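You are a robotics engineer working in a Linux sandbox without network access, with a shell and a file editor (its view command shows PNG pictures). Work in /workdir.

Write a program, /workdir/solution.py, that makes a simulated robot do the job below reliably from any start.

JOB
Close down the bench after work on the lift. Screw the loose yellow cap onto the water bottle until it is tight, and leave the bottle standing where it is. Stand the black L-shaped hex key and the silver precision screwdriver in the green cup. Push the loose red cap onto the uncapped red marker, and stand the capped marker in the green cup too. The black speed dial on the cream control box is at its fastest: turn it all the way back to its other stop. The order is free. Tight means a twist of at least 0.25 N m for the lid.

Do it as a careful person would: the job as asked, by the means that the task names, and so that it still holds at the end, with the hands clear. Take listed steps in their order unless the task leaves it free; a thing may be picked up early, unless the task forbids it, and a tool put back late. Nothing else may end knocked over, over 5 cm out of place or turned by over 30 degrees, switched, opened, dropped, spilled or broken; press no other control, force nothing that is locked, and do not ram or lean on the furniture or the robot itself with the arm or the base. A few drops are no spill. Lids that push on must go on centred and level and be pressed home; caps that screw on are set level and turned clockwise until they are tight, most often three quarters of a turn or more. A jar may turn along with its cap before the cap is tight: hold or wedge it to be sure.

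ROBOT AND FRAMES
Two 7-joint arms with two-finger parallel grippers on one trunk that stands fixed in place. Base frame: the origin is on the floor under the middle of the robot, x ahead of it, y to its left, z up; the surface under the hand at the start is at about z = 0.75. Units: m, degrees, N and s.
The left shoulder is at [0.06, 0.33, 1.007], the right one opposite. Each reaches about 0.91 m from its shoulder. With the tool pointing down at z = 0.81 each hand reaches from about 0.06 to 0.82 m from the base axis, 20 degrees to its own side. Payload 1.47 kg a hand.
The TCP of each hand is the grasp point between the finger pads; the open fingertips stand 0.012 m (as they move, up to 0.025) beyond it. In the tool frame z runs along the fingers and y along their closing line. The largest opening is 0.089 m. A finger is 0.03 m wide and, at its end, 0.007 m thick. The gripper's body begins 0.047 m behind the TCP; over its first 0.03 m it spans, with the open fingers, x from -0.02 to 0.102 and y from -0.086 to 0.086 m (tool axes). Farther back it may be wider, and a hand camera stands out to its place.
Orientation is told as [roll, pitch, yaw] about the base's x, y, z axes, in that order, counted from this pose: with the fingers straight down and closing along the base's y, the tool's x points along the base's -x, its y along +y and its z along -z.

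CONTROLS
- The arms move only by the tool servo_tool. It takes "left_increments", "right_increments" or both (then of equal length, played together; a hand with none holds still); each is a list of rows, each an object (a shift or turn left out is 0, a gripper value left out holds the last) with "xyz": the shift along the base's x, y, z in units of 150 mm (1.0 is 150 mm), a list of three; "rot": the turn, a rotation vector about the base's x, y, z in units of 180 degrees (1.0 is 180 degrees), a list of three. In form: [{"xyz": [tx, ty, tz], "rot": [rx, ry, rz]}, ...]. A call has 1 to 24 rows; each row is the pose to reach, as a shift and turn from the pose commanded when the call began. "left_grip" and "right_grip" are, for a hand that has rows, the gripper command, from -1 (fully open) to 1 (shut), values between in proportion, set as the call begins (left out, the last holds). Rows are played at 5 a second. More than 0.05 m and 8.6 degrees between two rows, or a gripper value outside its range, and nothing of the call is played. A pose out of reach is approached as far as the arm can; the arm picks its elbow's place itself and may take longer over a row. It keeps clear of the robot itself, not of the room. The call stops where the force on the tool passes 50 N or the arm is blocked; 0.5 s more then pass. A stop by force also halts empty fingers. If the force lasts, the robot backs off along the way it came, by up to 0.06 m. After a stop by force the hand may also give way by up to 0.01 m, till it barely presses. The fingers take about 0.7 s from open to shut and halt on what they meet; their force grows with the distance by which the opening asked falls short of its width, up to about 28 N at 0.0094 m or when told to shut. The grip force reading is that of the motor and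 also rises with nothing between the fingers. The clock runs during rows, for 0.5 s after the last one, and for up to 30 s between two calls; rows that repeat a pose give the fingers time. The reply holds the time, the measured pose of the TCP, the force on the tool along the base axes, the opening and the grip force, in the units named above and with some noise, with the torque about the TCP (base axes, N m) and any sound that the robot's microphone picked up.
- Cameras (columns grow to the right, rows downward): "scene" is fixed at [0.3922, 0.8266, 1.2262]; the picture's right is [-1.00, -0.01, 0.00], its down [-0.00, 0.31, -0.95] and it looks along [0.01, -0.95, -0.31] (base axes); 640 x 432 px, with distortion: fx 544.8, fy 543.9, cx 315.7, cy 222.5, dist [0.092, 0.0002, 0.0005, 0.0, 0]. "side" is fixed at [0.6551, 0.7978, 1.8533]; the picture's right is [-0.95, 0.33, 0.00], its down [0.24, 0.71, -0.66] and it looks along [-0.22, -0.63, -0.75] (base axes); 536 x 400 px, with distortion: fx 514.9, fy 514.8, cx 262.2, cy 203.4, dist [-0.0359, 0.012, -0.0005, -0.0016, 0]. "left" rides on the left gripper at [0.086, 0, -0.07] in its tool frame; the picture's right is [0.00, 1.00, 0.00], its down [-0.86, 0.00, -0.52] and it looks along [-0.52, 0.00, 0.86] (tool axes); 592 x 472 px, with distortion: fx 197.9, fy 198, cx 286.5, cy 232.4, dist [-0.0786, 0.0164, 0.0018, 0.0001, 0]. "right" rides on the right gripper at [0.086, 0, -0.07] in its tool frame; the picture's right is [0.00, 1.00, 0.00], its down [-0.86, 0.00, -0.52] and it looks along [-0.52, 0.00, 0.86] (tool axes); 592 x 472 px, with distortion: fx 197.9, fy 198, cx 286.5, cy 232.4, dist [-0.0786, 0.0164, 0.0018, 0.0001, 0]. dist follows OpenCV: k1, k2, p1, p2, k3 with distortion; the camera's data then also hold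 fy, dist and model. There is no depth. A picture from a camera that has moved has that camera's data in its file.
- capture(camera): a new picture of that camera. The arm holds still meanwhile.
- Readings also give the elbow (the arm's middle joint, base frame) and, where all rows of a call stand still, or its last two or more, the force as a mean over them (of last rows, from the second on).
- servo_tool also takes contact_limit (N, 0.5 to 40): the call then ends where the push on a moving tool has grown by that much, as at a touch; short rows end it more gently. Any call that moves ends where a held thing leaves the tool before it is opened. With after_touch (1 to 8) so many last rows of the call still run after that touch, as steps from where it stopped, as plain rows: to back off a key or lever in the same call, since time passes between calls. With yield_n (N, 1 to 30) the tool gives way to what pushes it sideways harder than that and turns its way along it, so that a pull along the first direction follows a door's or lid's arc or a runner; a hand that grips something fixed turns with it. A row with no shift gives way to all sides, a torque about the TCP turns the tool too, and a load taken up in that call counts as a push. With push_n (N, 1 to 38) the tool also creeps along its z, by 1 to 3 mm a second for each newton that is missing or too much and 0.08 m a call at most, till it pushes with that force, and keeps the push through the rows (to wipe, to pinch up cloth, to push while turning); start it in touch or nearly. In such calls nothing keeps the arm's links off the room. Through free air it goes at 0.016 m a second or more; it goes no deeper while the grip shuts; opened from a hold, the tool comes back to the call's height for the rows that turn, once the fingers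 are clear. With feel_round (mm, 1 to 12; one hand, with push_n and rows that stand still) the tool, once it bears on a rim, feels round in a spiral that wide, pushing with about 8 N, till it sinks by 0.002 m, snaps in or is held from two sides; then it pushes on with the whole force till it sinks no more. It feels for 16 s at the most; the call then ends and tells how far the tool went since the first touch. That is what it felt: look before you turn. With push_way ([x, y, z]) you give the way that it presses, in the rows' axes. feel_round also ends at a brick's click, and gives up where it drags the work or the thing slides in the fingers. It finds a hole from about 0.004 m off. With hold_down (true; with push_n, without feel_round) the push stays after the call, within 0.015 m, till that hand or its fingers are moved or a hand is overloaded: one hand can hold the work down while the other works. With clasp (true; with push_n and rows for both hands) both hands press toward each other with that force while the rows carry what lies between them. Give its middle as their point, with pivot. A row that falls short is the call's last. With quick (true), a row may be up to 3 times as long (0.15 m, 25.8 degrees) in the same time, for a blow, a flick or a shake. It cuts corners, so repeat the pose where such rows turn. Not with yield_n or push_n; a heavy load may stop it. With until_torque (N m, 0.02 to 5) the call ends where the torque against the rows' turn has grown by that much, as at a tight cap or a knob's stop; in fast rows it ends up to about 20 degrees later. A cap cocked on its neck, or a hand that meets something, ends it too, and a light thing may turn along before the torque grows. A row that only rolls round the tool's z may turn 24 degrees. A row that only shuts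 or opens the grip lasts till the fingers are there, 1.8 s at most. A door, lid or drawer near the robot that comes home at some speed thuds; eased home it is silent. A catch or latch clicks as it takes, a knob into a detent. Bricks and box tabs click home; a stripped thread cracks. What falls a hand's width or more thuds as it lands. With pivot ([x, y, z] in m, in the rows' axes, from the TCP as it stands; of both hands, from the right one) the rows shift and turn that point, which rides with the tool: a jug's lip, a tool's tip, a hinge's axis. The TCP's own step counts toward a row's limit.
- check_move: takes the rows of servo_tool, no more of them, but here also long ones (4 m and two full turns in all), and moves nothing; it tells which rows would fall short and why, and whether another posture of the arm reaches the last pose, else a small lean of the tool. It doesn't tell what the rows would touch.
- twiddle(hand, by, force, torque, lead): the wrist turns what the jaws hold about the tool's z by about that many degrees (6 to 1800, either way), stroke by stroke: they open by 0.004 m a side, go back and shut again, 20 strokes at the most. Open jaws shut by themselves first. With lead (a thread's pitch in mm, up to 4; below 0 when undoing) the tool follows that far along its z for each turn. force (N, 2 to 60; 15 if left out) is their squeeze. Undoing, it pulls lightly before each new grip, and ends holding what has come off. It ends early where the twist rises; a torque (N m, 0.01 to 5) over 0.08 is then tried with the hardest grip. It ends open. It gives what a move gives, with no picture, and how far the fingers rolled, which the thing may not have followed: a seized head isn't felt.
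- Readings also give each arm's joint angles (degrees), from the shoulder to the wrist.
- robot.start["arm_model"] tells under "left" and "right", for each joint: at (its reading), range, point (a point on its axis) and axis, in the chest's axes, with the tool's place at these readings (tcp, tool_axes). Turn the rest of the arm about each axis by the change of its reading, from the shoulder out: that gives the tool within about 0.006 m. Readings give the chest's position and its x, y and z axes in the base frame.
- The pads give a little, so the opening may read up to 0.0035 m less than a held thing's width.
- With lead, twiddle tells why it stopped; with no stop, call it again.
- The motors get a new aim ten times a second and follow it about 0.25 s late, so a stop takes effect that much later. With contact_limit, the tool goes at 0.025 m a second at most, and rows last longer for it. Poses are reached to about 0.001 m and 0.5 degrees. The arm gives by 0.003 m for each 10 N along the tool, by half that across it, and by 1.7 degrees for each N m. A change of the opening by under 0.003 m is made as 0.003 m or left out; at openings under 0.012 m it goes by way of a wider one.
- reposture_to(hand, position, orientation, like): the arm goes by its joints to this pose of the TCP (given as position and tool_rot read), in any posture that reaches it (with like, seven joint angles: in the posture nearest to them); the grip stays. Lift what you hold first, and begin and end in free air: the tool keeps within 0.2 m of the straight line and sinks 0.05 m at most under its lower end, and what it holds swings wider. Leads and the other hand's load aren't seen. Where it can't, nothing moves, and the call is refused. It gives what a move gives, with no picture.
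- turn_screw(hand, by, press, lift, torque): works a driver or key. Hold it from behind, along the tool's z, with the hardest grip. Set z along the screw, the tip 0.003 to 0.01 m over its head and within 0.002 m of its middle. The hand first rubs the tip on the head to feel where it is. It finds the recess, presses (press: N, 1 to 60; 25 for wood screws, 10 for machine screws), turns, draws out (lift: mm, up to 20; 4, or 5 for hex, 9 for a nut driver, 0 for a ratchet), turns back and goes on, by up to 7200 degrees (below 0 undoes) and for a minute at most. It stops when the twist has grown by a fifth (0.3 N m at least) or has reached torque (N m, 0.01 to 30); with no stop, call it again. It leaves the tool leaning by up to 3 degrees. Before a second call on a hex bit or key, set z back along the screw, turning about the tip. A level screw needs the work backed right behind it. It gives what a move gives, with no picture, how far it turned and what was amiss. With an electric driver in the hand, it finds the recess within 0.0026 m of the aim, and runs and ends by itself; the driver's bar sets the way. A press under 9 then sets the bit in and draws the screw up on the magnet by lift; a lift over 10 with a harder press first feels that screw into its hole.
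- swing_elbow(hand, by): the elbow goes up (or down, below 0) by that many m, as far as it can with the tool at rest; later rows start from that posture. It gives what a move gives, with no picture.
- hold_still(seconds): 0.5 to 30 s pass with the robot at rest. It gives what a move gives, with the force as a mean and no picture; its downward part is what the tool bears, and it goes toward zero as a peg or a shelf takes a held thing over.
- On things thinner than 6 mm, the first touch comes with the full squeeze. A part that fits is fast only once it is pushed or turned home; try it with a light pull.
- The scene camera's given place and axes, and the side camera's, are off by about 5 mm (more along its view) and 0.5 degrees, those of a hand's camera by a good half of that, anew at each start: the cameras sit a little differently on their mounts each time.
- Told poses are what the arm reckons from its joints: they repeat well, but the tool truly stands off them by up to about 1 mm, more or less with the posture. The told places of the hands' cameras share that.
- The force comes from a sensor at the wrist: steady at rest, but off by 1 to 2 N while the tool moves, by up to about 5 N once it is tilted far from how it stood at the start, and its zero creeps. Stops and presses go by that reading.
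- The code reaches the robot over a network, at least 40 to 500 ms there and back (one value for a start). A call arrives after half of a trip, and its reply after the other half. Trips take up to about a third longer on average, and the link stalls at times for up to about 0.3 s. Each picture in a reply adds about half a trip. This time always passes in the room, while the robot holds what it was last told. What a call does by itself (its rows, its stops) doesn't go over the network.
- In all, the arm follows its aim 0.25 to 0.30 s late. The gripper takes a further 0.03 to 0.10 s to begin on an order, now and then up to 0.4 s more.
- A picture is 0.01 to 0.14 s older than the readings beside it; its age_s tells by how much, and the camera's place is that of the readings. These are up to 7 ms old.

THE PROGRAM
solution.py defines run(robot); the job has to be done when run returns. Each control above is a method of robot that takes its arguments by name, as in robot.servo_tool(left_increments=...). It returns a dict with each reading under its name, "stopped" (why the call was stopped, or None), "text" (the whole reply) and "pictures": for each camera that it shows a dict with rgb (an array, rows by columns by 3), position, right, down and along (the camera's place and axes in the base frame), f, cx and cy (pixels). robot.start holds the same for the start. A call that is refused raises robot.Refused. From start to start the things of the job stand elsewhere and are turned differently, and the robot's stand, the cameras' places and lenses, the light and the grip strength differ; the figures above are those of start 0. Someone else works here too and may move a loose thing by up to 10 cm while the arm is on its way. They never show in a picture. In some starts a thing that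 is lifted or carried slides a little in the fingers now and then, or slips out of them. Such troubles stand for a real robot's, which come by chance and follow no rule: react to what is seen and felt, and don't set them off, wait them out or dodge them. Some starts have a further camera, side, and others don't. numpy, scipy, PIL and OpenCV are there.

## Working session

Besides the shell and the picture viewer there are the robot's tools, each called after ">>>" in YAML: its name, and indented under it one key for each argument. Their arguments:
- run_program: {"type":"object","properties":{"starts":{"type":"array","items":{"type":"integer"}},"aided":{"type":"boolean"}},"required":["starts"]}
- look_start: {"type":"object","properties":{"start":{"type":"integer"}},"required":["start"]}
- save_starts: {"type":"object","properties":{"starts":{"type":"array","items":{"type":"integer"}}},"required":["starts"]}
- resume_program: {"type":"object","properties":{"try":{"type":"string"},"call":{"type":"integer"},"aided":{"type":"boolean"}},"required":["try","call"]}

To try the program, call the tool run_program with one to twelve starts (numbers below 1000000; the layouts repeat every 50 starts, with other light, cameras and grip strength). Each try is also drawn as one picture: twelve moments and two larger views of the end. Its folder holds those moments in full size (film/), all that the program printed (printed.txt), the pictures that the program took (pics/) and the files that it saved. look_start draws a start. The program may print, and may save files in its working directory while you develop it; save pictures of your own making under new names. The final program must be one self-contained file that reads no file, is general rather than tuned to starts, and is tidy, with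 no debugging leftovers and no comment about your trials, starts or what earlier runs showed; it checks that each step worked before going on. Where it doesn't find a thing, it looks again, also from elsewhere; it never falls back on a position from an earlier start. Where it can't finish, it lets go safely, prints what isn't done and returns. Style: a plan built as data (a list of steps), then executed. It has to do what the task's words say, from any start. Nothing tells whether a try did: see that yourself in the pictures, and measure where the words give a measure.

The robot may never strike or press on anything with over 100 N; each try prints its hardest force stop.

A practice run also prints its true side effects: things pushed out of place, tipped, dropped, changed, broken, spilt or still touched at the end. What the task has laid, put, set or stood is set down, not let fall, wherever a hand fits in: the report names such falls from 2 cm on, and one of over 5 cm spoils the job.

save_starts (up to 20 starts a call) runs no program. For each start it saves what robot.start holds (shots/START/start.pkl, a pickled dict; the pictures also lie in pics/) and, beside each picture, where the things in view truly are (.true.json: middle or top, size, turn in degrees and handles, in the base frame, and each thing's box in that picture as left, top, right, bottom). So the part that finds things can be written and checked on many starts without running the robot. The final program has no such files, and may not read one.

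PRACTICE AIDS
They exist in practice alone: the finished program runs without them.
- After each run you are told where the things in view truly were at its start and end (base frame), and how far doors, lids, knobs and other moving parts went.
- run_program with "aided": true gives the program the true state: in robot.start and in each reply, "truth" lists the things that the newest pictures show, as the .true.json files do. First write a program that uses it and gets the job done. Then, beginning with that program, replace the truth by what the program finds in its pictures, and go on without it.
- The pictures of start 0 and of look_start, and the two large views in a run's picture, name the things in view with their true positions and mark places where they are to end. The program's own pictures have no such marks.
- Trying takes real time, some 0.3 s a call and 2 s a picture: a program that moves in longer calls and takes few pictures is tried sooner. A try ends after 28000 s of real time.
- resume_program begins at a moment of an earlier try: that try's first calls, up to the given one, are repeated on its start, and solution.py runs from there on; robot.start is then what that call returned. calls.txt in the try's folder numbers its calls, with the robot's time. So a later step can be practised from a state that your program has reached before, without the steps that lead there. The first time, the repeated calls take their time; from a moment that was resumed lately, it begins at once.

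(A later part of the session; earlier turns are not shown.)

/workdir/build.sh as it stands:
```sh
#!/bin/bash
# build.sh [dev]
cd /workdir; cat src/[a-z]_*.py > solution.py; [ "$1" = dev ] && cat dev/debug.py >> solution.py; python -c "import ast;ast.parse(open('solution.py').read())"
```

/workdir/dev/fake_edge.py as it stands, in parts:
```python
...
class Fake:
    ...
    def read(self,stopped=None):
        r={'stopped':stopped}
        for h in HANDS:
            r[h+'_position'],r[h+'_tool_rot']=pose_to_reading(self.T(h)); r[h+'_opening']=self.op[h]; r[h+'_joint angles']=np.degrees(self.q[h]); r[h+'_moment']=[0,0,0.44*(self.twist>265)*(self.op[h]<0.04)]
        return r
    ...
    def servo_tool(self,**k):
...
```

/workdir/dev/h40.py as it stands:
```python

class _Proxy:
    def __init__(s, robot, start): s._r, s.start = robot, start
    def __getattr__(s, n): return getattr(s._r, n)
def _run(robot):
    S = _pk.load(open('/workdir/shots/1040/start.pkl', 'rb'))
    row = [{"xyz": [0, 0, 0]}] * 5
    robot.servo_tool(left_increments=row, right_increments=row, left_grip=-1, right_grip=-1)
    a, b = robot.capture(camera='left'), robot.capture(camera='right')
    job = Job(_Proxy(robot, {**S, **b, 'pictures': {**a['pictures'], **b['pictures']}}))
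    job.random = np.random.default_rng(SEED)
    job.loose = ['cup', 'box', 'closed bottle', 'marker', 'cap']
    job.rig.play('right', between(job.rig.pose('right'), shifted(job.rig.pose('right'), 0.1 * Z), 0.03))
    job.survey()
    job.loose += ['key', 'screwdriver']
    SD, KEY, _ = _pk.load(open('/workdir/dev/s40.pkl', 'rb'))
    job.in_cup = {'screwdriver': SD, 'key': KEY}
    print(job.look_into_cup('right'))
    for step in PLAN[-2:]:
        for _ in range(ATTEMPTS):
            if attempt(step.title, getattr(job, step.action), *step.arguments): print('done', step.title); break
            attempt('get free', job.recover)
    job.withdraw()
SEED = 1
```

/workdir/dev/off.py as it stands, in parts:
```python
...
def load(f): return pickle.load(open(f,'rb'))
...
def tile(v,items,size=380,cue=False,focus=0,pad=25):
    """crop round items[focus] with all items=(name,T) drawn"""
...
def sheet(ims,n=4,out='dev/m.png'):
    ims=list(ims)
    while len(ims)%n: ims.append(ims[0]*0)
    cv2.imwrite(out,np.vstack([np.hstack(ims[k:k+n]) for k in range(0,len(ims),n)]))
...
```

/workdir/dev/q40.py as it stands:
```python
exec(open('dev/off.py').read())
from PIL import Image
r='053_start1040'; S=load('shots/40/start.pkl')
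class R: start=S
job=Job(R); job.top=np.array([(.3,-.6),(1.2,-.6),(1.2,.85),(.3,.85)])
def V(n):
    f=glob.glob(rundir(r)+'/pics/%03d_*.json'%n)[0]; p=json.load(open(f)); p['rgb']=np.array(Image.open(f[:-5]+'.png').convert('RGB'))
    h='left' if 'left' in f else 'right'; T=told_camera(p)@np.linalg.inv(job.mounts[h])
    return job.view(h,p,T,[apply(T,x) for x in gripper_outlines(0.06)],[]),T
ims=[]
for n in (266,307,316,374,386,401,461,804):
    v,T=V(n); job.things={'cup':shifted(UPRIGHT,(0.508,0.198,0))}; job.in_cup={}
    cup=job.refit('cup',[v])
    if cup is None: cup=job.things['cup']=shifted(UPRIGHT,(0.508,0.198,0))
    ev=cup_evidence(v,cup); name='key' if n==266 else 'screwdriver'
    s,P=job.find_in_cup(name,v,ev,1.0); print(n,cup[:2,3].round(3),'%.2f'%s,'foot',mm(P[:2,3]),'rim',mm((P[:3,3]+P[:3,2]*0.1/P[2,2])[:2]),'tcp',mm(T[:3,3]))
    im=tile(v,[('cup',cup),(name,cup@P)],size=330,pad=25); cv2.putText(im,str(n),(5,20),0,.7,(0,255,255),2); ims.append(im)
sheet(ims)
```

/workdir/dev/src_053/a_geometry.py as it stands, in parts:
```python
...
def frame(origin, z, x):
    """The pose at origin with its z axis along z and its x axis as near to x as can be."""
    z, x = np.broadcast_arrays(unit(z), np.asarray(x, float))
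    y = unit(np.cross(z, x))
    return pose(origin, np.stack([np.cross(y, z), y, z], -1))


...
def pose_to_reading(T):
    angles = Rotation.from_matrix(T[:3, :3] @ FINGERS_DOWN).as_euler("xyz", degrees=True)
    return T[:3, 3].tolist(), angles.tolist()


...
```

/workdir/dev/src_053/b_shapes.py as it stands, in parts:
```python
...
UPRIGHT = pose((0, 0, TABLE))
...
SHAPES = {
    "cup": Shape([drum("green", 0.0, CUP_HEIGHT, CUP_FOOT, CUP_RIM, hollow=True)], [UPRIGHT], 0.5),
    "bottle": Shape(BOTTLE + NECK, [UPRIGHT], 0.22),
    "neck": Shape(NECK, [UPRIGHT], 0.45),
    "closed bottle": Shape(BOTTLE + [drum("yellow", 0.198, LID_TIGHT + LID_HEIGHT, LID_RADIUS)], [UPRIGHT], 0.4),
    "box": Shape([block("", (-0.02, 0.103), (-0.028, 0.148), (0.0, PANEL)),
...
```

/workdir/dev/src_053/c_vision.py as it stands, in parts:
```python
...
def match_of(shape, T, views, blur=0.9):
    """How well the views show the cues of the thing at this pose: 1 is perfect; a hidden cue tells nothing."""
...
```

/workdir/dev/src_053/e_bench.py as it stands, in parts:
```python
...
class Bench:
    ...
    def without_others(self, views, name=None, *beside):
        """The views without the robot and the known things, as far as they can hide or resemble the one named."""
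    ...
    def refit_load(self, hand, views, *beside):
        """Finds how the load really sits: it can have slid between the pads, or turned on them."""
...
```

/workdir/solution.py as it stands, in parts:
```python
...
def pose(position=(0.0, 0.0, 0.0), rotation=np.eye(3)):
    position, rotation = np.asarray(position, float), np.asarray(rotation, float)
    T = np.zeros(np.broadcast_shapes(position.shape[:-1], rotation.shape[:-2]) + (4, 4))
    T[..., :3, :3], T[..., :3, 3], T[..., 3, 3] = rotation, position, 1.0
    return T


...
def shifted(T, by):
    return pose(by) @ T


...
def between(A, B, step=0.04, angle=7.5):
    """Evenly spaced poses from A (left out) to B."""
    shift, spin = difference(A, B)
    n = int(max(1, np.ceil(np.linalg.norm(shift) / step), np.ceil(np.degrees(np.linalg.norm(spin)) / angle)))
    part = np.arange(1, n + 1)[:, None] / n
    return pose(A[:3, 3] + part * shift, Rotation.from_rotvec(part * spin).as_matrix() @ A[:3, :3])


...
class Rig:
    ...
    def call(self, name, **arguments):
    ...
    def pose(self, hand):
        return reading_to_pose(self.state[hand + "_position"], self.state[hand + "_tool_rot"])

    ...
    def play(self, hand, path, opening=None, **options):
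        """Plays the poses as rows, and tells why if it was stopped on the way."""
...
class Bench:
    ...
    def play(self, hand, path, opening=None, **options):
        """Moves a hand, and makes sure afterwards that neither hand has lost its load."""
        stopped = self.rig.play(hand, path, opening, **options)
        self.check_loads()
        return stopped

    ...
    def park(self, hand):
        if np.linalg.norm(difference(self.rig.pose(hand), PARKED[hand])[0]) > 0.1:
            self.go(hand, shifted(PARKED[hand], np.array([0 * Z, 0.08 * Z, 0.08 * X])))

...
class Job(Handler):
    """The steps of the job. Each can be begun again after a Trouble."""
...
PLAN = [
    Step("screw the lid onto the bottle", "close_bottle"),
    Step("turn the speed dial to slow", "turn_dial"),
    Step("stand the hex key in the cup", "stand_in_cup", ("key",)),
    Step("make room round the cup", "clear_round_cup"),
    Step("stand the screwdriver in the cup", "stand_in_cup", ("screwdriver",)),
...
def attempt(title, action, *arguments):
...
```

```bash
cd /workdir; python3 - <<'E'
s=open('dev/h40.py').read()
s=s.replace("    robot.servo_tool(left_increments=row","    st = robot.servo_tool(left_increments=row").replace("{**S, **b, 'pictures'","{**S, **st, 'pictures'")
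s=s.replace("    job.rig.play('right', between(job.rig.pose('right'), shifted(job.rig.pose('right'), 0.1 * Z), 0.03))\n","    job.rig.play('right', between(job.rig.pose('right'), shifted(job.rig.pose('right'), 0.1 * Z), 0.03))\n    job.park('right')\n")
open('dev/h40.py','w').write(s)
E
./build.sh dev; cat dev/h40.py >> solution.py
```

```text
(no output)
```

>>> resume_program:
  try: "053_start1040"
  call: 277
  aided: true

```text
start 1040: the program ran to its end; ended at 767 s after 126 calls; force stops 0; side effects: none; picture: runs/056_start1040/film.png
truly, at the start (base frame, m): water bottle middle [0.498, 0.034, 0.856], turned 170.0 degrees; hex key middle [0.479, 0.33, 0.752], turned -13.0 degrees; plastic cup middle [0.508, 0.198, 0.8], turned 138.0 degrees; permanent marker middle [0.449, 0.1, 0.759], turned -90.0 degrees; precision screwdriver middle [0.327, -0.073, 0.759], turned -73.0 degrees; speed dial middle [0.742, 0.097, 0.804], turned to 70.0 degrees (shut 0.0, open 70.0); marker cap middle [0.37, 0.261, 0.773], turned -90.0 degrees
truly, at the end (base frame, m): water bottle middle [0.499, 0.034, 0.856], turned 171.0 degrees; hex key middle [0.523, 0.19, 0.799], turned 127.0 degrees; plastic cup middle [0.511, 0.195, 0.8], turned 143.0 degrees; permanent marker middle [0.495, 0.194, 0.813], turned 87.0 degrees; precision screwdriver middle [0.525, 0.195, 0.837], turned -32.0 degrees; speed dial middle [0.742, 0.097, 0.804], turned to 0.0 degrees (shut 0.0, open 70.0); network plug tab middle [0.434, -0.559, 0.77], turned to -0.0 degrees (shut 0.0, open 14.0); ctrl key middle [0.43, -0.601, 0.774], slid to -0.0 (shut 0.0, open 0.002); network plug middle [0.434, -0.558, 0.762], turned -174.0 degrees; fn key middle [0.432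, -0.622, 0.774], slid to -0.0 (shut 0.0, open 0.002); shift key middle [0.449, -0.608, 0.774], slid to -0.0 (shut 0.0, open 0.002); super key middle [0.434, -0.64, 0.774], slid to -0.0 (shut 0.0, open 0.002); caps key middle [0.467, -0.601, 0.774], slid to -0.0 (shut 0.0, open 0.002); z key middle [0.452, -0.638, 0.774], slid to -0.0 (shut 0.0, open 0.002); alt key middle [0.436, -0.659, 0.774], slid to -0.0 (shut 0.0, open 0.002); tab key middle [0.485, -0.597, 0.774], slid to -0.0 (shut 0.0, open 0.002)
truly, parts that move: speed dial turns from 0 (shut) to 70 (open) degrees: 70 at the start, 0 to 70 on the way, 0 at the end; down button slides from 0 (shut) to 3 (open) mm: -0 at the start, -0 to -0 on the way, -0 at the end; power switch turns from 0 (shut) to 20 (open) degrees: 20 at the start, 20 to 20 on the way, 20 at the end; probe button slides from 0 (shut) to 3 (open) mm: -0 at the start, -0 to -0 on the way, -0 at the end; up button slides from 0 (shut) to 3 (open) mm: -0 at the start, -0 to -0 on the way, -0 at the end; cycle button slides from 0 (shut) to 3 (open) mm: -0 at the start, -0 to -0 on the way, -0 at the end; ctrl key slides from 0 (shut) to 2 (open) mm: -0 at the start, -0 to -0 on the way, -0 at the end; fn key slides from 0 (shut) to 2 (open) mm: -0 at the start, -0 to -0 on the way, -0 at the end
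['screwdriver', 'key']
done push the cap onto the marker
done stand the marker in the cup
```

```bash
cd /workdir; cat runs/056_start1040/log.txt | cut -c1-190 | grep -v "refit \|check" | tail -42
```

```text
 22   579   found cap at [369.0, 261.0, 773.0] err [-0.7, 0.1, 0.0] tilt 0/0
 22   579   clutter 3907 top [[1.18, 0.51], [0.34, 0.79], [0.31, 0.79], [0.3, 0.4], [0.31, -0.5], [0.31, -0.57], [1.03, -0.57], [1.12, -0.52], [1.2, -0.46], [1.2, 0.38]]
 27   593 in cup screwdriver sure 0.79 at [522.0, 201.0, 840.0] err [1.3, 3.0, 2.6] tilt 3/90
 27   593 in cup key sure 0.56 at [515.0, 191.0, 796.0] err [1.7, -0.2, -1.0] tilt 27/115
 27   593 cap_marker
 27   593  take marker
 29   601   close_in right marker
 36   610     . r 1 rows {'right_grip': 1.0} -> [435.8, 100.8, 781.7] op 17.5 F [0.5, 0.1, 0.4] M [-0.04, 0.1, 0.0] None  []
 38   612   lifted inward [442.0, 115.0, 852.0]
 38   612  take cap
 42   622   close_in left cap
 49   631     . l 1 rows {'left_grip': 1.0} -> [370.1, 260.6, 798.0] op 18.3 F [0.3, -0.5, -0.2] M [0.07, 0.04, 0.01] None  []
 51   634   lifted inward [444.0, 260.0, 868.0]
 57   645  load marker match 0.79 at [578.0, -174.0, 852.0] err [0.6, 1.2, 1.1] tilt 69/66 grip [-47.0, -0.2, 9.3] [0.96, 0.0, 0.29]
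 57   645  load cap match 0.93 at [599.0, -77.0, 904.0] err [0.0, 0.2, -0.2] tilt 63/63 grip [-0.4, -0.1, 48.1] [0.0, -0.0, -1.0]
 57   645  cap in marker frame [2.2, 9.1, 147.5] [0.011, 0.092, 0.996]
 60   647  cap in marker frame [-0.1, 0.4, 125.8] [-0.0, -0.002, 1.0]
 61   649  push_cap right left
 61   649   gap 35.6
 62   654   gap 0.3
 63   656     . l 10 rows {'push_n': 22.0, 'push_way': [-0.21, -0.91, -0.36]} -> [596.6, -120.2, 873.1] op 18.3 F [3.0, 17.6, 6.6] M [-0.13, 0.21, -0.25] None snap []
 64   658     . l 6 rows {'push_n': 4.0, 'push_way': [-0.21, -0.91, -0.36]} -> [595.8, -110.8, 876.6] op 18.3 F [3.0, 7.8, 1.3] M [0.0, 0.03, 0.03] None  []
 64   658  keep_capped_marker right left
 66   658   load marker match 0.85 at [578.0, -180.0, 850.0] err [1.1, 1.0, 2.3] tilt 69/69 grip [-46.6, -0.6, 9.8] [0.96, 0.01, 0.28]
 66   658   load cap match 0.90 at [590.0, -133.0, 867.0] err [0.2, -0.4, 0.3] tilt 69/69 grip [-2.7, -0.2, 48.0] [0.08, 0.0, -1.0]
 68   662 stand_in_cup capped marker
 68   662  aim_over_cup left
 78   682     . repost r None [-2.0, 0.0, 2.0, -0.0, 0.0, -0.0, -0.0]
 81   684   load capped marker match 0.73 at [514.0, 164.0, 1001.0] err [-0.3, 0.9, 0.6] tilt 7/7 grip [-6.3, -0.8, 136.0] [0.05, 0.01, -1.0]
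 89   699     . repost r None [1.0, 0.0, -1.0, -0.0, 0.0, 0.0, -0.0]
 92   702   load capped marker match 0.62 at [511.0, 168.0, 1000.0] err [-0.5, 0.0, 1.2] tilt 6/7 grip [-6.6, -0.2, 135.4] [0.06, -0.0, -1.0]
 96   710    . l 12 rows {'contact_limit': 3.0} -> [512.2, 167.9, 942.6] op 18.3 F [-0.3, -0.9, 0.3] M [0.05, -0.04, 0.0] stopped in row 5 (left hand): the force   []
 96   710  foot [6.0, -16.0] height 50.4 False snags 0
 97   713  aim_over_cup left
107   732   load capped marker match 0.69 at [480.0, 198.0, 999.0] err [-0.7, 1.4, 1.1] tilt 4/5 grip [-6.6, -0.9, 135.8] [0.06, 0.0, -1.0]
112   746    . l 14 rows {'contact_limit': 2.0} -> [483.5, 196.1, 891.1] op 18.3 F [0.7, -0.4, 0.1] M [0.03, 0.03, 0.02] stopped in row 11 (left hand): the force  []
112   746  foot [-14.0, -3.0] height -1.9 True snags 1
121   761   in cup capped marker sure 0.76 at [496.0, 192.0, 812.0] err [0.7, -1.7, -0.7] tilt 2/0
121   761   in cup screwdriver sure 0.69 at [523.0, 197.0, 840.0] err [-1.9, 2.0, 2.6] tilt 3/90
121   761   in cup key sure 0.35 at [523.0, 191.0, 798.0] err [-0.4, 0.9, -1.3] tilt 26/108
121   761 withdraw
123   767 END wall 298 cpu 22
```

```bash
cd /workdir; cat > dev/q42.py <<'E'
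exec(open('dev/q40.py').read().split('ims=[]')[0])
SD,KEY,_=load('dev/s40.pkl'); cup=shifted(UPRIGHT,(0.508,0.198,0)); job.things={'cup':cup}; job.in_cup={'screwdriver':SD,'key':KEY}
sh=SHAPES['capped marker']; ims=[]
for a,b in ((368,374),(380,386),(441,446)):
    v,T=V(a); w,_=V(b); job.rig.state['left_position'],job.rig.state['left_tool_rot']=pose_to_reading(T)
    for z in (0.105,0.117,0.125,0.136):
        grip=frame((-0.0066*z/0.136,0,z),(0.05,0,-1),X); job.held={'left':('capped marker',grip)}
        vs=job.without_others([v,w],'capped marker','cup')
        pre=[round(match_of(sh,T@grip,[x]),2) for x in vs]
        m=job.refit_load('left',[v,w],'cup'); print(a,z,pre,round(m,2),mm(job.held['left'][1][:3,3]))
    for z in (0.117,0.136):
        grip=frame((-0.0066*z/0.136,0,z),(0.05,0,-1),X)
        if a<400: ims+=[tile(v,[('capped marker',T@grip)]),tile(w,[('capped marker',T@grip)])]
    if a==368: cue=[tile(v,[('capped marker',T@grip)],cue=True),tile(w,[('capped marker',T@grip)],cue=True)]
    if a==380: cue+=[tile(v,[('capped marker',T@grip)],cue=True),tile(w,[('capped marker',T@grip)],cue=True)]
sheet(ims+cue)
E
python3 dev/q42.py; grep -h "50 N\|passed\|overload" runs/04[5-9]*/log.txt runs/05*/log.txt | head; grep -h "stopped" runs/05[0-2]*/log.txt | sed 's/.*stopped/stopped/' | sed 's/[0-9]\+/N/g' | sort | uniq -c | sort -rn | head
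```

```text
368 0.105 [0.35, 0.18] 0.46 [-9.3, -0.2, 108.4]
368 0.117 [0.54, 0.14] 0.52 [-11.0, -0.5, 115.2]
368 0.125 [0.5, 0.05] 0.47 [-12.6, -0.2, 122.6]
368 0.136 [0.35, 0.12] 0.34 [-11.7, 0.6, 134.1]
380 0.105 [0.5, 0.16] 0.49 [-9.7, -1.9, 107.5]
380 0.117 [0.62, 0.14] 0.52 [-12.8, -1.8, 115.3]
380 0.125 [0.53, 0.06] 0.48 [-13.4, -1.3, 120.3]
380 0.136 [0.42, 0.11] 0.48 [-17.2, -1.9, 121.5]
441 0.105 [0.44, 0.1] 0.41 [-8.8, -0.5, 107.4]
441 0.117 [0.61, 0.11] 0.45 [-12.1, -0.3, 115.6]
441 0.125 [0.52, 0.06] 0.44 [-13.1, -0.2, 120.6]
441 0.136 [0.38, 0.1] 0.35 [-10.7, -0.2, 128.7]
     28 stopped in row N (left hand): the force  []
     24 stopped in row N (right hand): the forc  []
     11 stopped in row N (right hand): the torq  []
     11 stopped in row N (right hand): the force  []
      8 stopped in row N (left hand): the force   []
      4 stopped in row N (right hand): it sank a  []
      4 stopped in row N (left hand): the held t  []
      3 stopped in row N (right hand): the held   []
      3 stopped in row N (left hand): the torqu click []
      2 stopped in row N (right hand): the held thud []
```

View /workdir/dev/m.png

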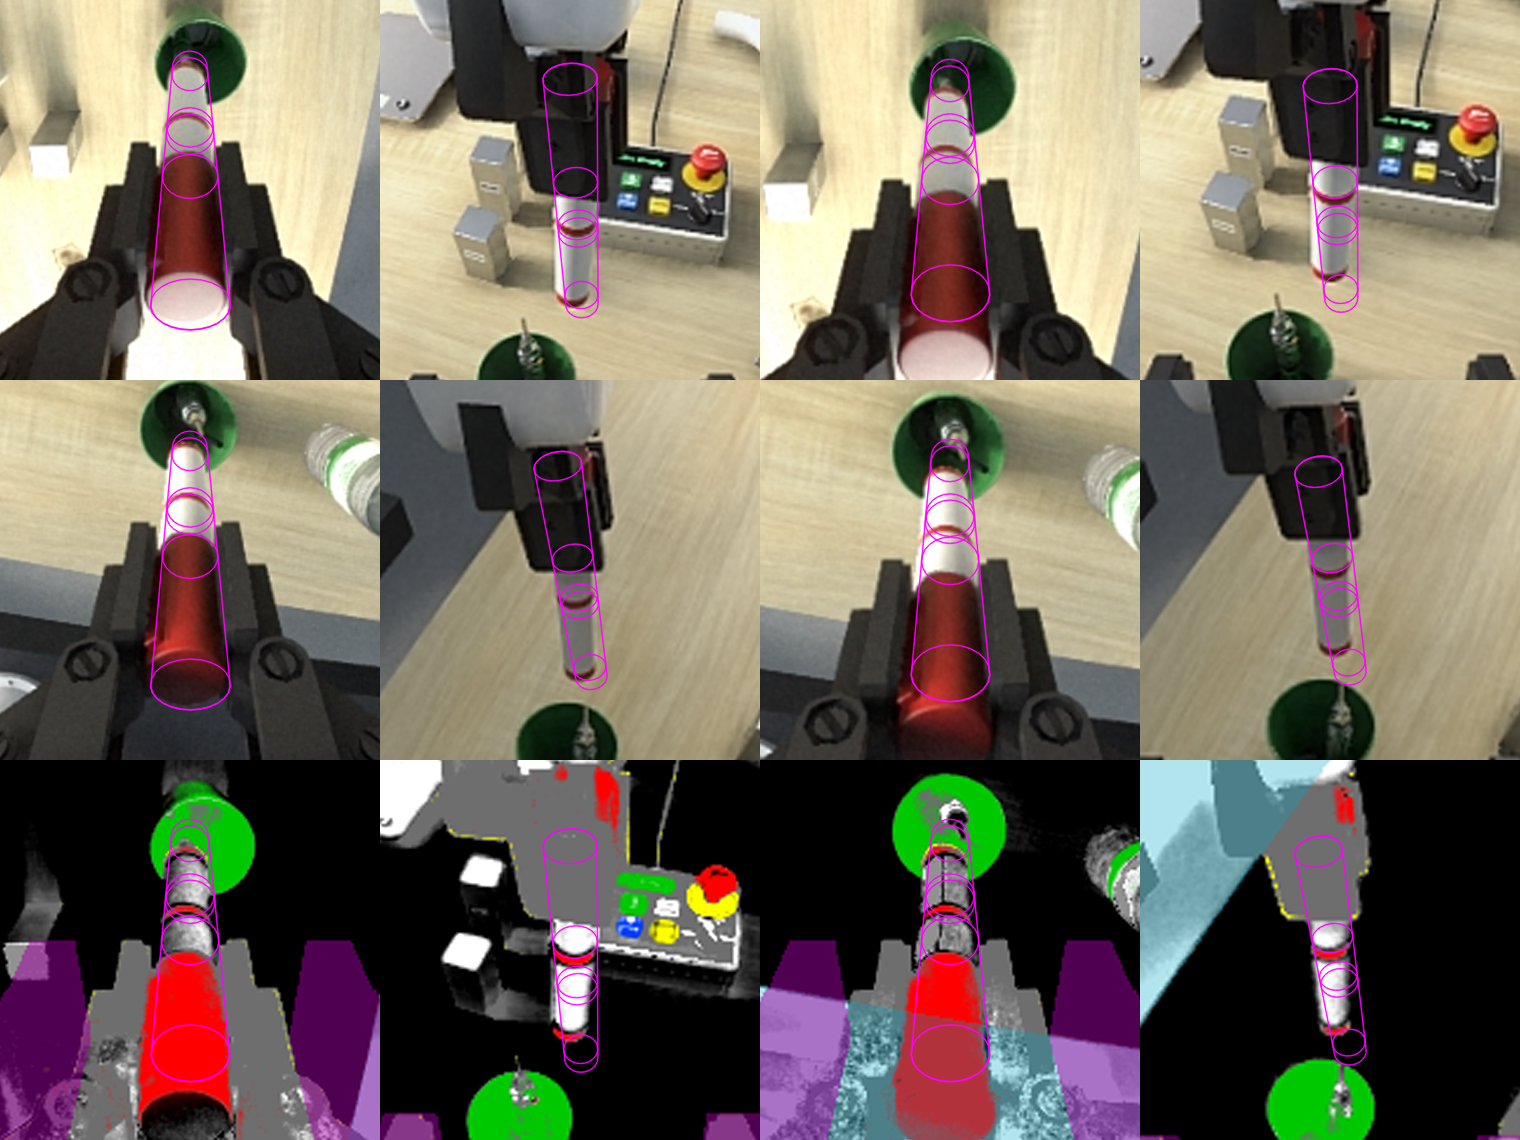

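```bash
cd /workdir; grep "the forc" runs/04*/log.txt runs/05*/log.txt | grep -v "contact_limit" | cut -c1-230 | head -20
cat > dev/h41.py <<'E'

class _Proxy:
    def __init__(s, robot, start): s._r, s.start = robot, start
    def __getattr__(s, n): return getattr(s._r, n)
def _run(robot):
    S = _pk.load(open('/workdir/shots/1040/start.pkl', 'rb'))
    old = _pk.load(open('/workdir/runs/056_start1040/s081.pkl', 'rb'))['job']
    job = Job(_Proxy(robot, S))
    job.__dict__.update(old)
    job.random = np.random.default_rng(SEED)
    job.rig.call('hold_still', seconds=0.5)
    print(job.held, job.things.keys(), job.in_cup.keys())
    for step in PLAN[-1:]:
        for _ in range(2):
            if attempt(step.title, getattr(job, step.action), *step.arguments): print('done', step.title); break
            attempt('get free', job.recover)
SEED = 1
E
ls runs/056_start1040/s08*; ./build.sh dev; cat dev/h41.py >> solution.py
```

```text
runs/056_start1040/s081.pkl
runs/056_start1040/s086.pkl
```

>>> resume_program:
  try: "053_start1040"
  call: 326
  aided: true

```text
start 1040: the program ran to its end; ended at 815 s after 88 calls; force stops 0; side effects: none; picture: runs/057_start1040/film.png
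truly, at the start (base frame, m): water bottle middle [0.498, 0.034, 0.856], turned 170.0 degrees; hex key middle [0.479, 0.33, 0.752], turned -13.0 degrees; plastic cup middle [0.508, 0.198, 0.8], turned 138.0 degrees; permanent marker middle [0.449, 0.1, 0.759], turned -90.0 degrees; precision screwdriver middle [0.327, -0.073, 0.759], turned -73.0 degrees; speed dial middle [0.742, 0.097, 0.804], turned to 70.0 degrees (shut 0.0, open 70.0); marker cap middle [0.37, 0.261, 0.773], turned -90.0 degrees
truly, at the end (base frame, m): water bottle middle [0.499, 0.035, 0.856], turned 172.0 degrees; hex key middle [0.517, 0.187, 0.798], turned 111.0 degrees; plastic cup middle [0.509, 0.194, 0.8], turned 144.0 degrees; permanent marker middle [0.505, 0.189, 0.808], turned 142.0 degrees; precision screwdriver middle [0.522, 0.195, 0.837], turned -32.0 degrees; speed dial middle [0.742, 0.097, 0.804], turned to 0.0 degrees (shut 0.0, open 70.0); lid middle [0.499, 0.035, 0.96], turned -27.0 degrees; marker cap middle [0.538, 0.145, 0.758], turned 173.0 degrees; short test block middle [0.65, 0.3, 0.787], turned -93.0 degrees; down button middle [0.737, 0.173, 0.798], slid to -0.0 (shut 0.0, open 0.003); usb stick middle [0.614, -0.017, 0.754], turned -20.0 degrees; probe button middle [0.741, 0.14, 0.798], slid to -0.0 (shut 0.0, open 0.003); power switch middle [0.742, 0.218, 0.798], turned to 20.0 degrees (shut 0.0, open 20.0); up button middle [0.766, 0.176, 0.798], slid to -0.0 (shut 0.0, open 0.003); middle test block middle [0.73, 0.315, 0.795], turned -88.0 degrees; network plug tab middle [0.434, -0.559, 0.77], turned to -0.0 degrees (shut 0.0, open 14.0)
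truly, parts that move: speed dial turns from 0 (shut) to 70 (open) degrees: 70 at the start, 0 to 70 on the way, 0 at the end; down button slides from 0 (shut) to 3 (open) mm: -0 at the start, -0 to -0 on the way, -0 at the end; power switch turns from 0 (shut) to 20 (open) degrees: 20 at the start, 20 to 20 on the way, 20 at the end; probe button slides from 0 (shut) to 3 (open) mm: -0 at the start, -0 to -0 on the way, -0 at the end; up button slides from 0 (shut) to 3 (open) mm: -0 at the start, -0 to -0 on the way, -0 at the end; cycle button slides from 0 (shut) to 3 (open) mm: -0 at the start, -0 to -0 on the way, -0 at the end; emergency stop slides from 0 (shut) to 7 (open) mm: 0 at the start, 0 to 0 on the way, 0 at the end; ctrl key slides from 0 (shut) to 2 (open) mm: -0 at the start, -0 to -0 on the way, -0 at the end
{'left': ('capped marker', array([[ 7.69059280e-01,  6.33801001e-01,  8.27291641e-02,
        -1.00876722e-02],
       [ 6.35923153e-01, -7.71751860e-01,  9.00520733e-04,
        -2.98356335e-04],
       [ 6.44171372e-02,  5.19168370e-02, -9.96571660e-01,
         1.36666106e-01],
       [ 0.00000000e+00,  0.00000000e+00,  0.00000000e+00,
         1.00000000e+00]]))} dict_keys(['box', 'closed bottle', 'cup']) dict_keys(['screwdriver', 'key'])
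stand the marker in the cup: the capped marker is not in the cup
done stand the marker in the cup
```

```bash
cd /workdir; cat runs/057_start1040/log.txt | cut -c1-220; ls runs/057_start1040 | tr '\n' ' '; sed -n '/def aim_cap/,/def take_marker_and_cap/p' src/g_job.py; sed -n '/def look_at_cap/,/def aim_cap/p' src/g_job.py
```

```text
  1   638 stand_in_cup capped marker
  1   638  aim_over_cup left
  8   652     . repost r None [-6.0, -0.0, 5.0, 0.0, 0.0, -0.0, -0.0]
 11   654   load capped marker match 0.07 at [521.0, 164.0, 1000.0] err [34.9, 184.5, 240.7] tilt 6/90 grip [-10.1, -0.3, 136.7] [0.08, 0.0, -1.0]
 11   654   refit cup at [509.0, 198.0, 800.0] err [0.5, 0.2, 0.0] tilt 0/0
 16   666    . l 14 rows {'contact_limit': 2.0} -> [520.8, 174.6, 902.9] op 17.5 F [0.1, -0.7, 0.2] M [0.08, 0.01, 0.0] stopped in row 4 (left hand): the force   []
 16   666  foot [7.0, -12.0] height 9.0 True snags 0
 18   667    . l 1 rows {'left_grip': 0.38} -> [520.8, 174.5, 902.8] op 28.1 F [0.2, -0.6, -0.1] M [0.08, 0.02, 0.01] None thud []
 19   670  check_in_cup capped marker left
 24   681   refit cup at [509.0, 198.0, 800.0] err [0.8, 0.2, 0.0] tilt 0/0
 24   681   in cup capped marker sure 0.07 at [526.0, 189.0, 811.0] err [39.8, 209.1, 52.0] tilt 22/90
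 24   681   in cup screwdriver sure 0.74 at [523.0, 201.0, 840.0] err [2.1, 2.9, 2.6] tilt 3/90
 24   681   in cup key sure 0.41 at [511.0, 195.0, 798.0] err [-2.0, 3.9, 1.2] tilt 22/115
 24   681   survey
 36   702      . repost r None [-0.0, 0.0, 1.0, -0.0, -0.0, 0.0, 0.0]
 39   704     found cup at [509.0, 198.0, 800.0] err [0.8, 0.2, 0.0] tilt 0/0
 39   704     found box at [742.0, 96.0, 804.0] err [0.0, -0.7, -0.0] head 5.5 dialyaw 0.0
 39   704     found closed bottle at [498.0, 38.0, 856.0] err [-0.7, 3.9, 0.5] tilt 0/0
 39   704     found key at [511.0, 195.0, 798.0] err [-2.0, 3.9, 1.2] tilt 22/115
 39   704     found screwdriver at [523.0, 201.0, 840.0] err [2.1, 2.9, 2.6] tilt 3/90
 39   704     found capped marker at [487.0, -20.0, 759.0] err [1.2, -0.4, 0.0] dyaw 179.5
 39   704     clutter 3907 top [[1.18, 0.51], [0.34, 0.79], [0.31, 0.79], [0.3, 0.4], [0.31, -0.5], [0.31, -0.57], [1.03, -0.57], [1.12, -0.52], [1.2, -0.46], [1.2, 0.38]]
 39   704   TROUBLE the capped marker is not in the cup
 39   704 recover
 39   704 stand_in_cup capped marker
 39   704  take capped marker
 43   720   close_in left capped marker
 44   720    refit capped marker at [486.0, -19.0, 759.0] err [0.2, 0.6, 0.0] dyaw 179.8
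 47   725    refit capped marker at [486.0, -19.0, 759.0] err [0.2, 1.0, 0.0] dyaw -179.5
 50   730     . l 1 rows {'left_grip': 1.0} -> [448.5, -45.0, 781.4] op 17.5 F [-0.5, -0.8, -0.1] M [0.07, -0.1, 0.0] None  []
 51   732  aim_over_cup left
 59   750   load capped marker match 0.48 at [559.0, 192.0, 1017.0] err [0.6, 0.3, -0.5] tilt 11/168 grip [-23.0, -0.6, 5.7] [0.7, 0.01, 0.72]
 59   750   refit cup at [508.0, 198.0, 800.0] err [0.2, -0.3, 0.0] tilt 0/0
 62   757    . l 24 rows {'contact_limit': 3.0} -> [533.5, 187.6, 975.7] op 17.5 F [-0.3, -0.7, 0.3] M [0.09, -0.1, 0.0] stopped in row 20 (left hand): the force  []
 62   757  foot [19.0, 5.0] height 90.3 False snags 0
 63   759  aim_over_cup left
 74   784   load capped marker match 0.45 at [490.0, 176.0, 1014.0] err [-0.3, 0.4, -1.1] tilt 4/176 grip [-21.6, -0.3, 7.1] [0.67, 0.0, 0.74]
 74   784   refit cup at [508.0, 199.0, 800.0] err [-0.1, 0.5, 0.0] tilt 0/0
 79   798  foot [-14.0, -2.0] height -12.0 True snags 1
 82   802  check_in_cup capped marker left
 88   815   refit cup at [508.0, 195.0, 800.0] err [-0.5, 0.7, 0.0] tilt 0/0
 88   815   in cup capped marker sure 0.33 at [512.0, 180.0, 825.0] err [7.4, -9.4, 16.6] tilt 27/154
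 88   815   in cup screwdriver sure 0.77 at [524.0, 197.0, 840.0] err [2.0, 2.5, 2.6] tilt 3/90
 88   815   in cup key sure 0.10 at [514.0, 191.0, 796.0] err [-3.3, 4.3, -2.1] tilt 27/112
 88   815 END wall 186 cpu 19
calls.txt clutter.pkl film film.png log.txt o005.jpg o011.jpg o017.jpg o024.jpg o027.jpg o030.jpg o033.jpg o039.jpg o044.jpg o047.jpg o055.jpg o059.jpg o070.jpg o074.jpg o080.jpg o088.jpg pics printed.txt s000.pkl s005.pkl s011.pkl s017.pkl s024.pkl s027.pkl s030.pkl s033.pkl s039.pkl s044.pkl s047.pkl s055.pkl s059.pkl s070.pkl s074.pkl s080.pkl s088.pkl s900.pkl solution.py     def aim_cap(self, marker_hand, cap_hand):
        """Holds the cap in line with the marker, its mouth a little before the tip."""
        for looks in range(6):
            marker, cap = self.look_at_cap(marker_hand, cap_hand, afresh=looks == 0)
            aimed = frame(at(marker, (0, 0, MARKER_LENGTH + 0.007)), marker[:3, 2], cap[:3, 0])
            goal = aimed @ np.linalg.inv(cap) @ self.rig.pose(cap_hand)
            if not self.can_push(cap_hand, goal, at(marker, (0, 0, BARREL_END)) - aimed[:3, 3]):
                raise Trouble("as they now sit in the fingers, cap and marker can't meet here")
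            self.line(cap_hand, goal, step=0.01)
            if looks and np.linalg.norm(np.cross((aimed - cap)[:3, 3], marker[:3, 2])) < 0.0007:
                break

    def cap_gap(self, marker_hand, cap_hand):
        """How far the cap has yet to go."""
        return (np.linalg.inv(self.carried(marker_hand)) @ self.carried(cap_hand))[2, 3] - BARREL_END

    def push_cap(self, marker_hand, cap_hand, feel):
        """Slides the cap over the neck, feeling for it if so told, and presses it; True if it has gone home."""
        way = -self.carried(marker_hand)[:3, 2]
        self.rig.heard = ""
        self.shift(cap_hand, (self.cap_gap(marker_hand, cap_hand) + 0.003) * way, step=0.002, contact_limit=4.0)
        if feel and self.cap_gap(marker_hand, cap_hand) > 0.013:
            self.press(cap_hand, way, 8.0, feel_round=3.0)
        if self.cap_gap(marker_hand, cap_hand) > 0.013:
            return False
        for force in (22.0, 32.0):
            if "snap" not in self.rig.heard:
                self.press(cap_hand, way, force, rows=10)
        self.press(cap_hand, way, 4.0, rows=6)
        if "snap" not in self.rig.heard:
            self.look_at_cap(marker_hand, cap_hand, afresh=True)
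        return "snap" in self.rig.heard or self.cap_gap(marker_hand, cap_hand) < 0.0

    def take_marker_and_cap(self):
    def look_at_cap(self, marker_hand, cap_hand, afresh):
        """The poses of marker and cap. Each hand's view tells how far the cap's mouth is beside the marker's neck."""
        views = [self.look(marker_hand), self.look(cap_hand)]
        for hand, name in ((marker_hand, "marker"), (cap_hand, "cap")):
            clear = self.without_others(views, name)
            if afresh or match_of(SHAPES[name], self.carried(hand), clear) < 0.6:
                if self.refit_load(hand, views) < 0.7 * SHAPES[name].least_match:
                    raise Trouble(f"the {name} is not to be seen in the hand")
        marker, cap = self.carried(marker_hand), self.carried(cap_hand)
        asides = np.array([unit(np.cross(marker[:3, 2], cap[:3, 3] - view.camera[:3, 3])) for view in views])
        offsets = [(seen_aside(view, cap, (0.002, 0.008), PEN_RADIUS, aside),
                    seen_aside(view, marker, (0.096, 0.106), NECK_RADIUS, aside)) for view, aside in zip(views, asides)]
        offsets = [0.0 if None in pair else pair[0] - pair[1] for pair in offsets]
        return marker, shifted(cap, np.linalg.pinv(asides, 0.2) @ offsets)

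    def can_push(self, hand, start, stroke):
        """Whether the cap's hand and arm keep clear on the stroke home, on past it, and as they draw back after it."""
        home = shifted(start, stroke)
        path = np.array([*between(start, shifted(home, GIVE * unit(stroke)), 0.018), home @ pose(-0.06 * Z)])
        space = self.space(hand, [OTHER[hand], "marker"])
        return (space.hand_gaps(np.array([start, *path])).min() > 0.008
                and space.passage(self.rig.joints(hand), start[None], path) is not None
                and self.space(hand, ["marker"], loaded=False).hand_gaps(home) > 0.0)

    def aim_cap(self, marker_hand, cap_hand):
```

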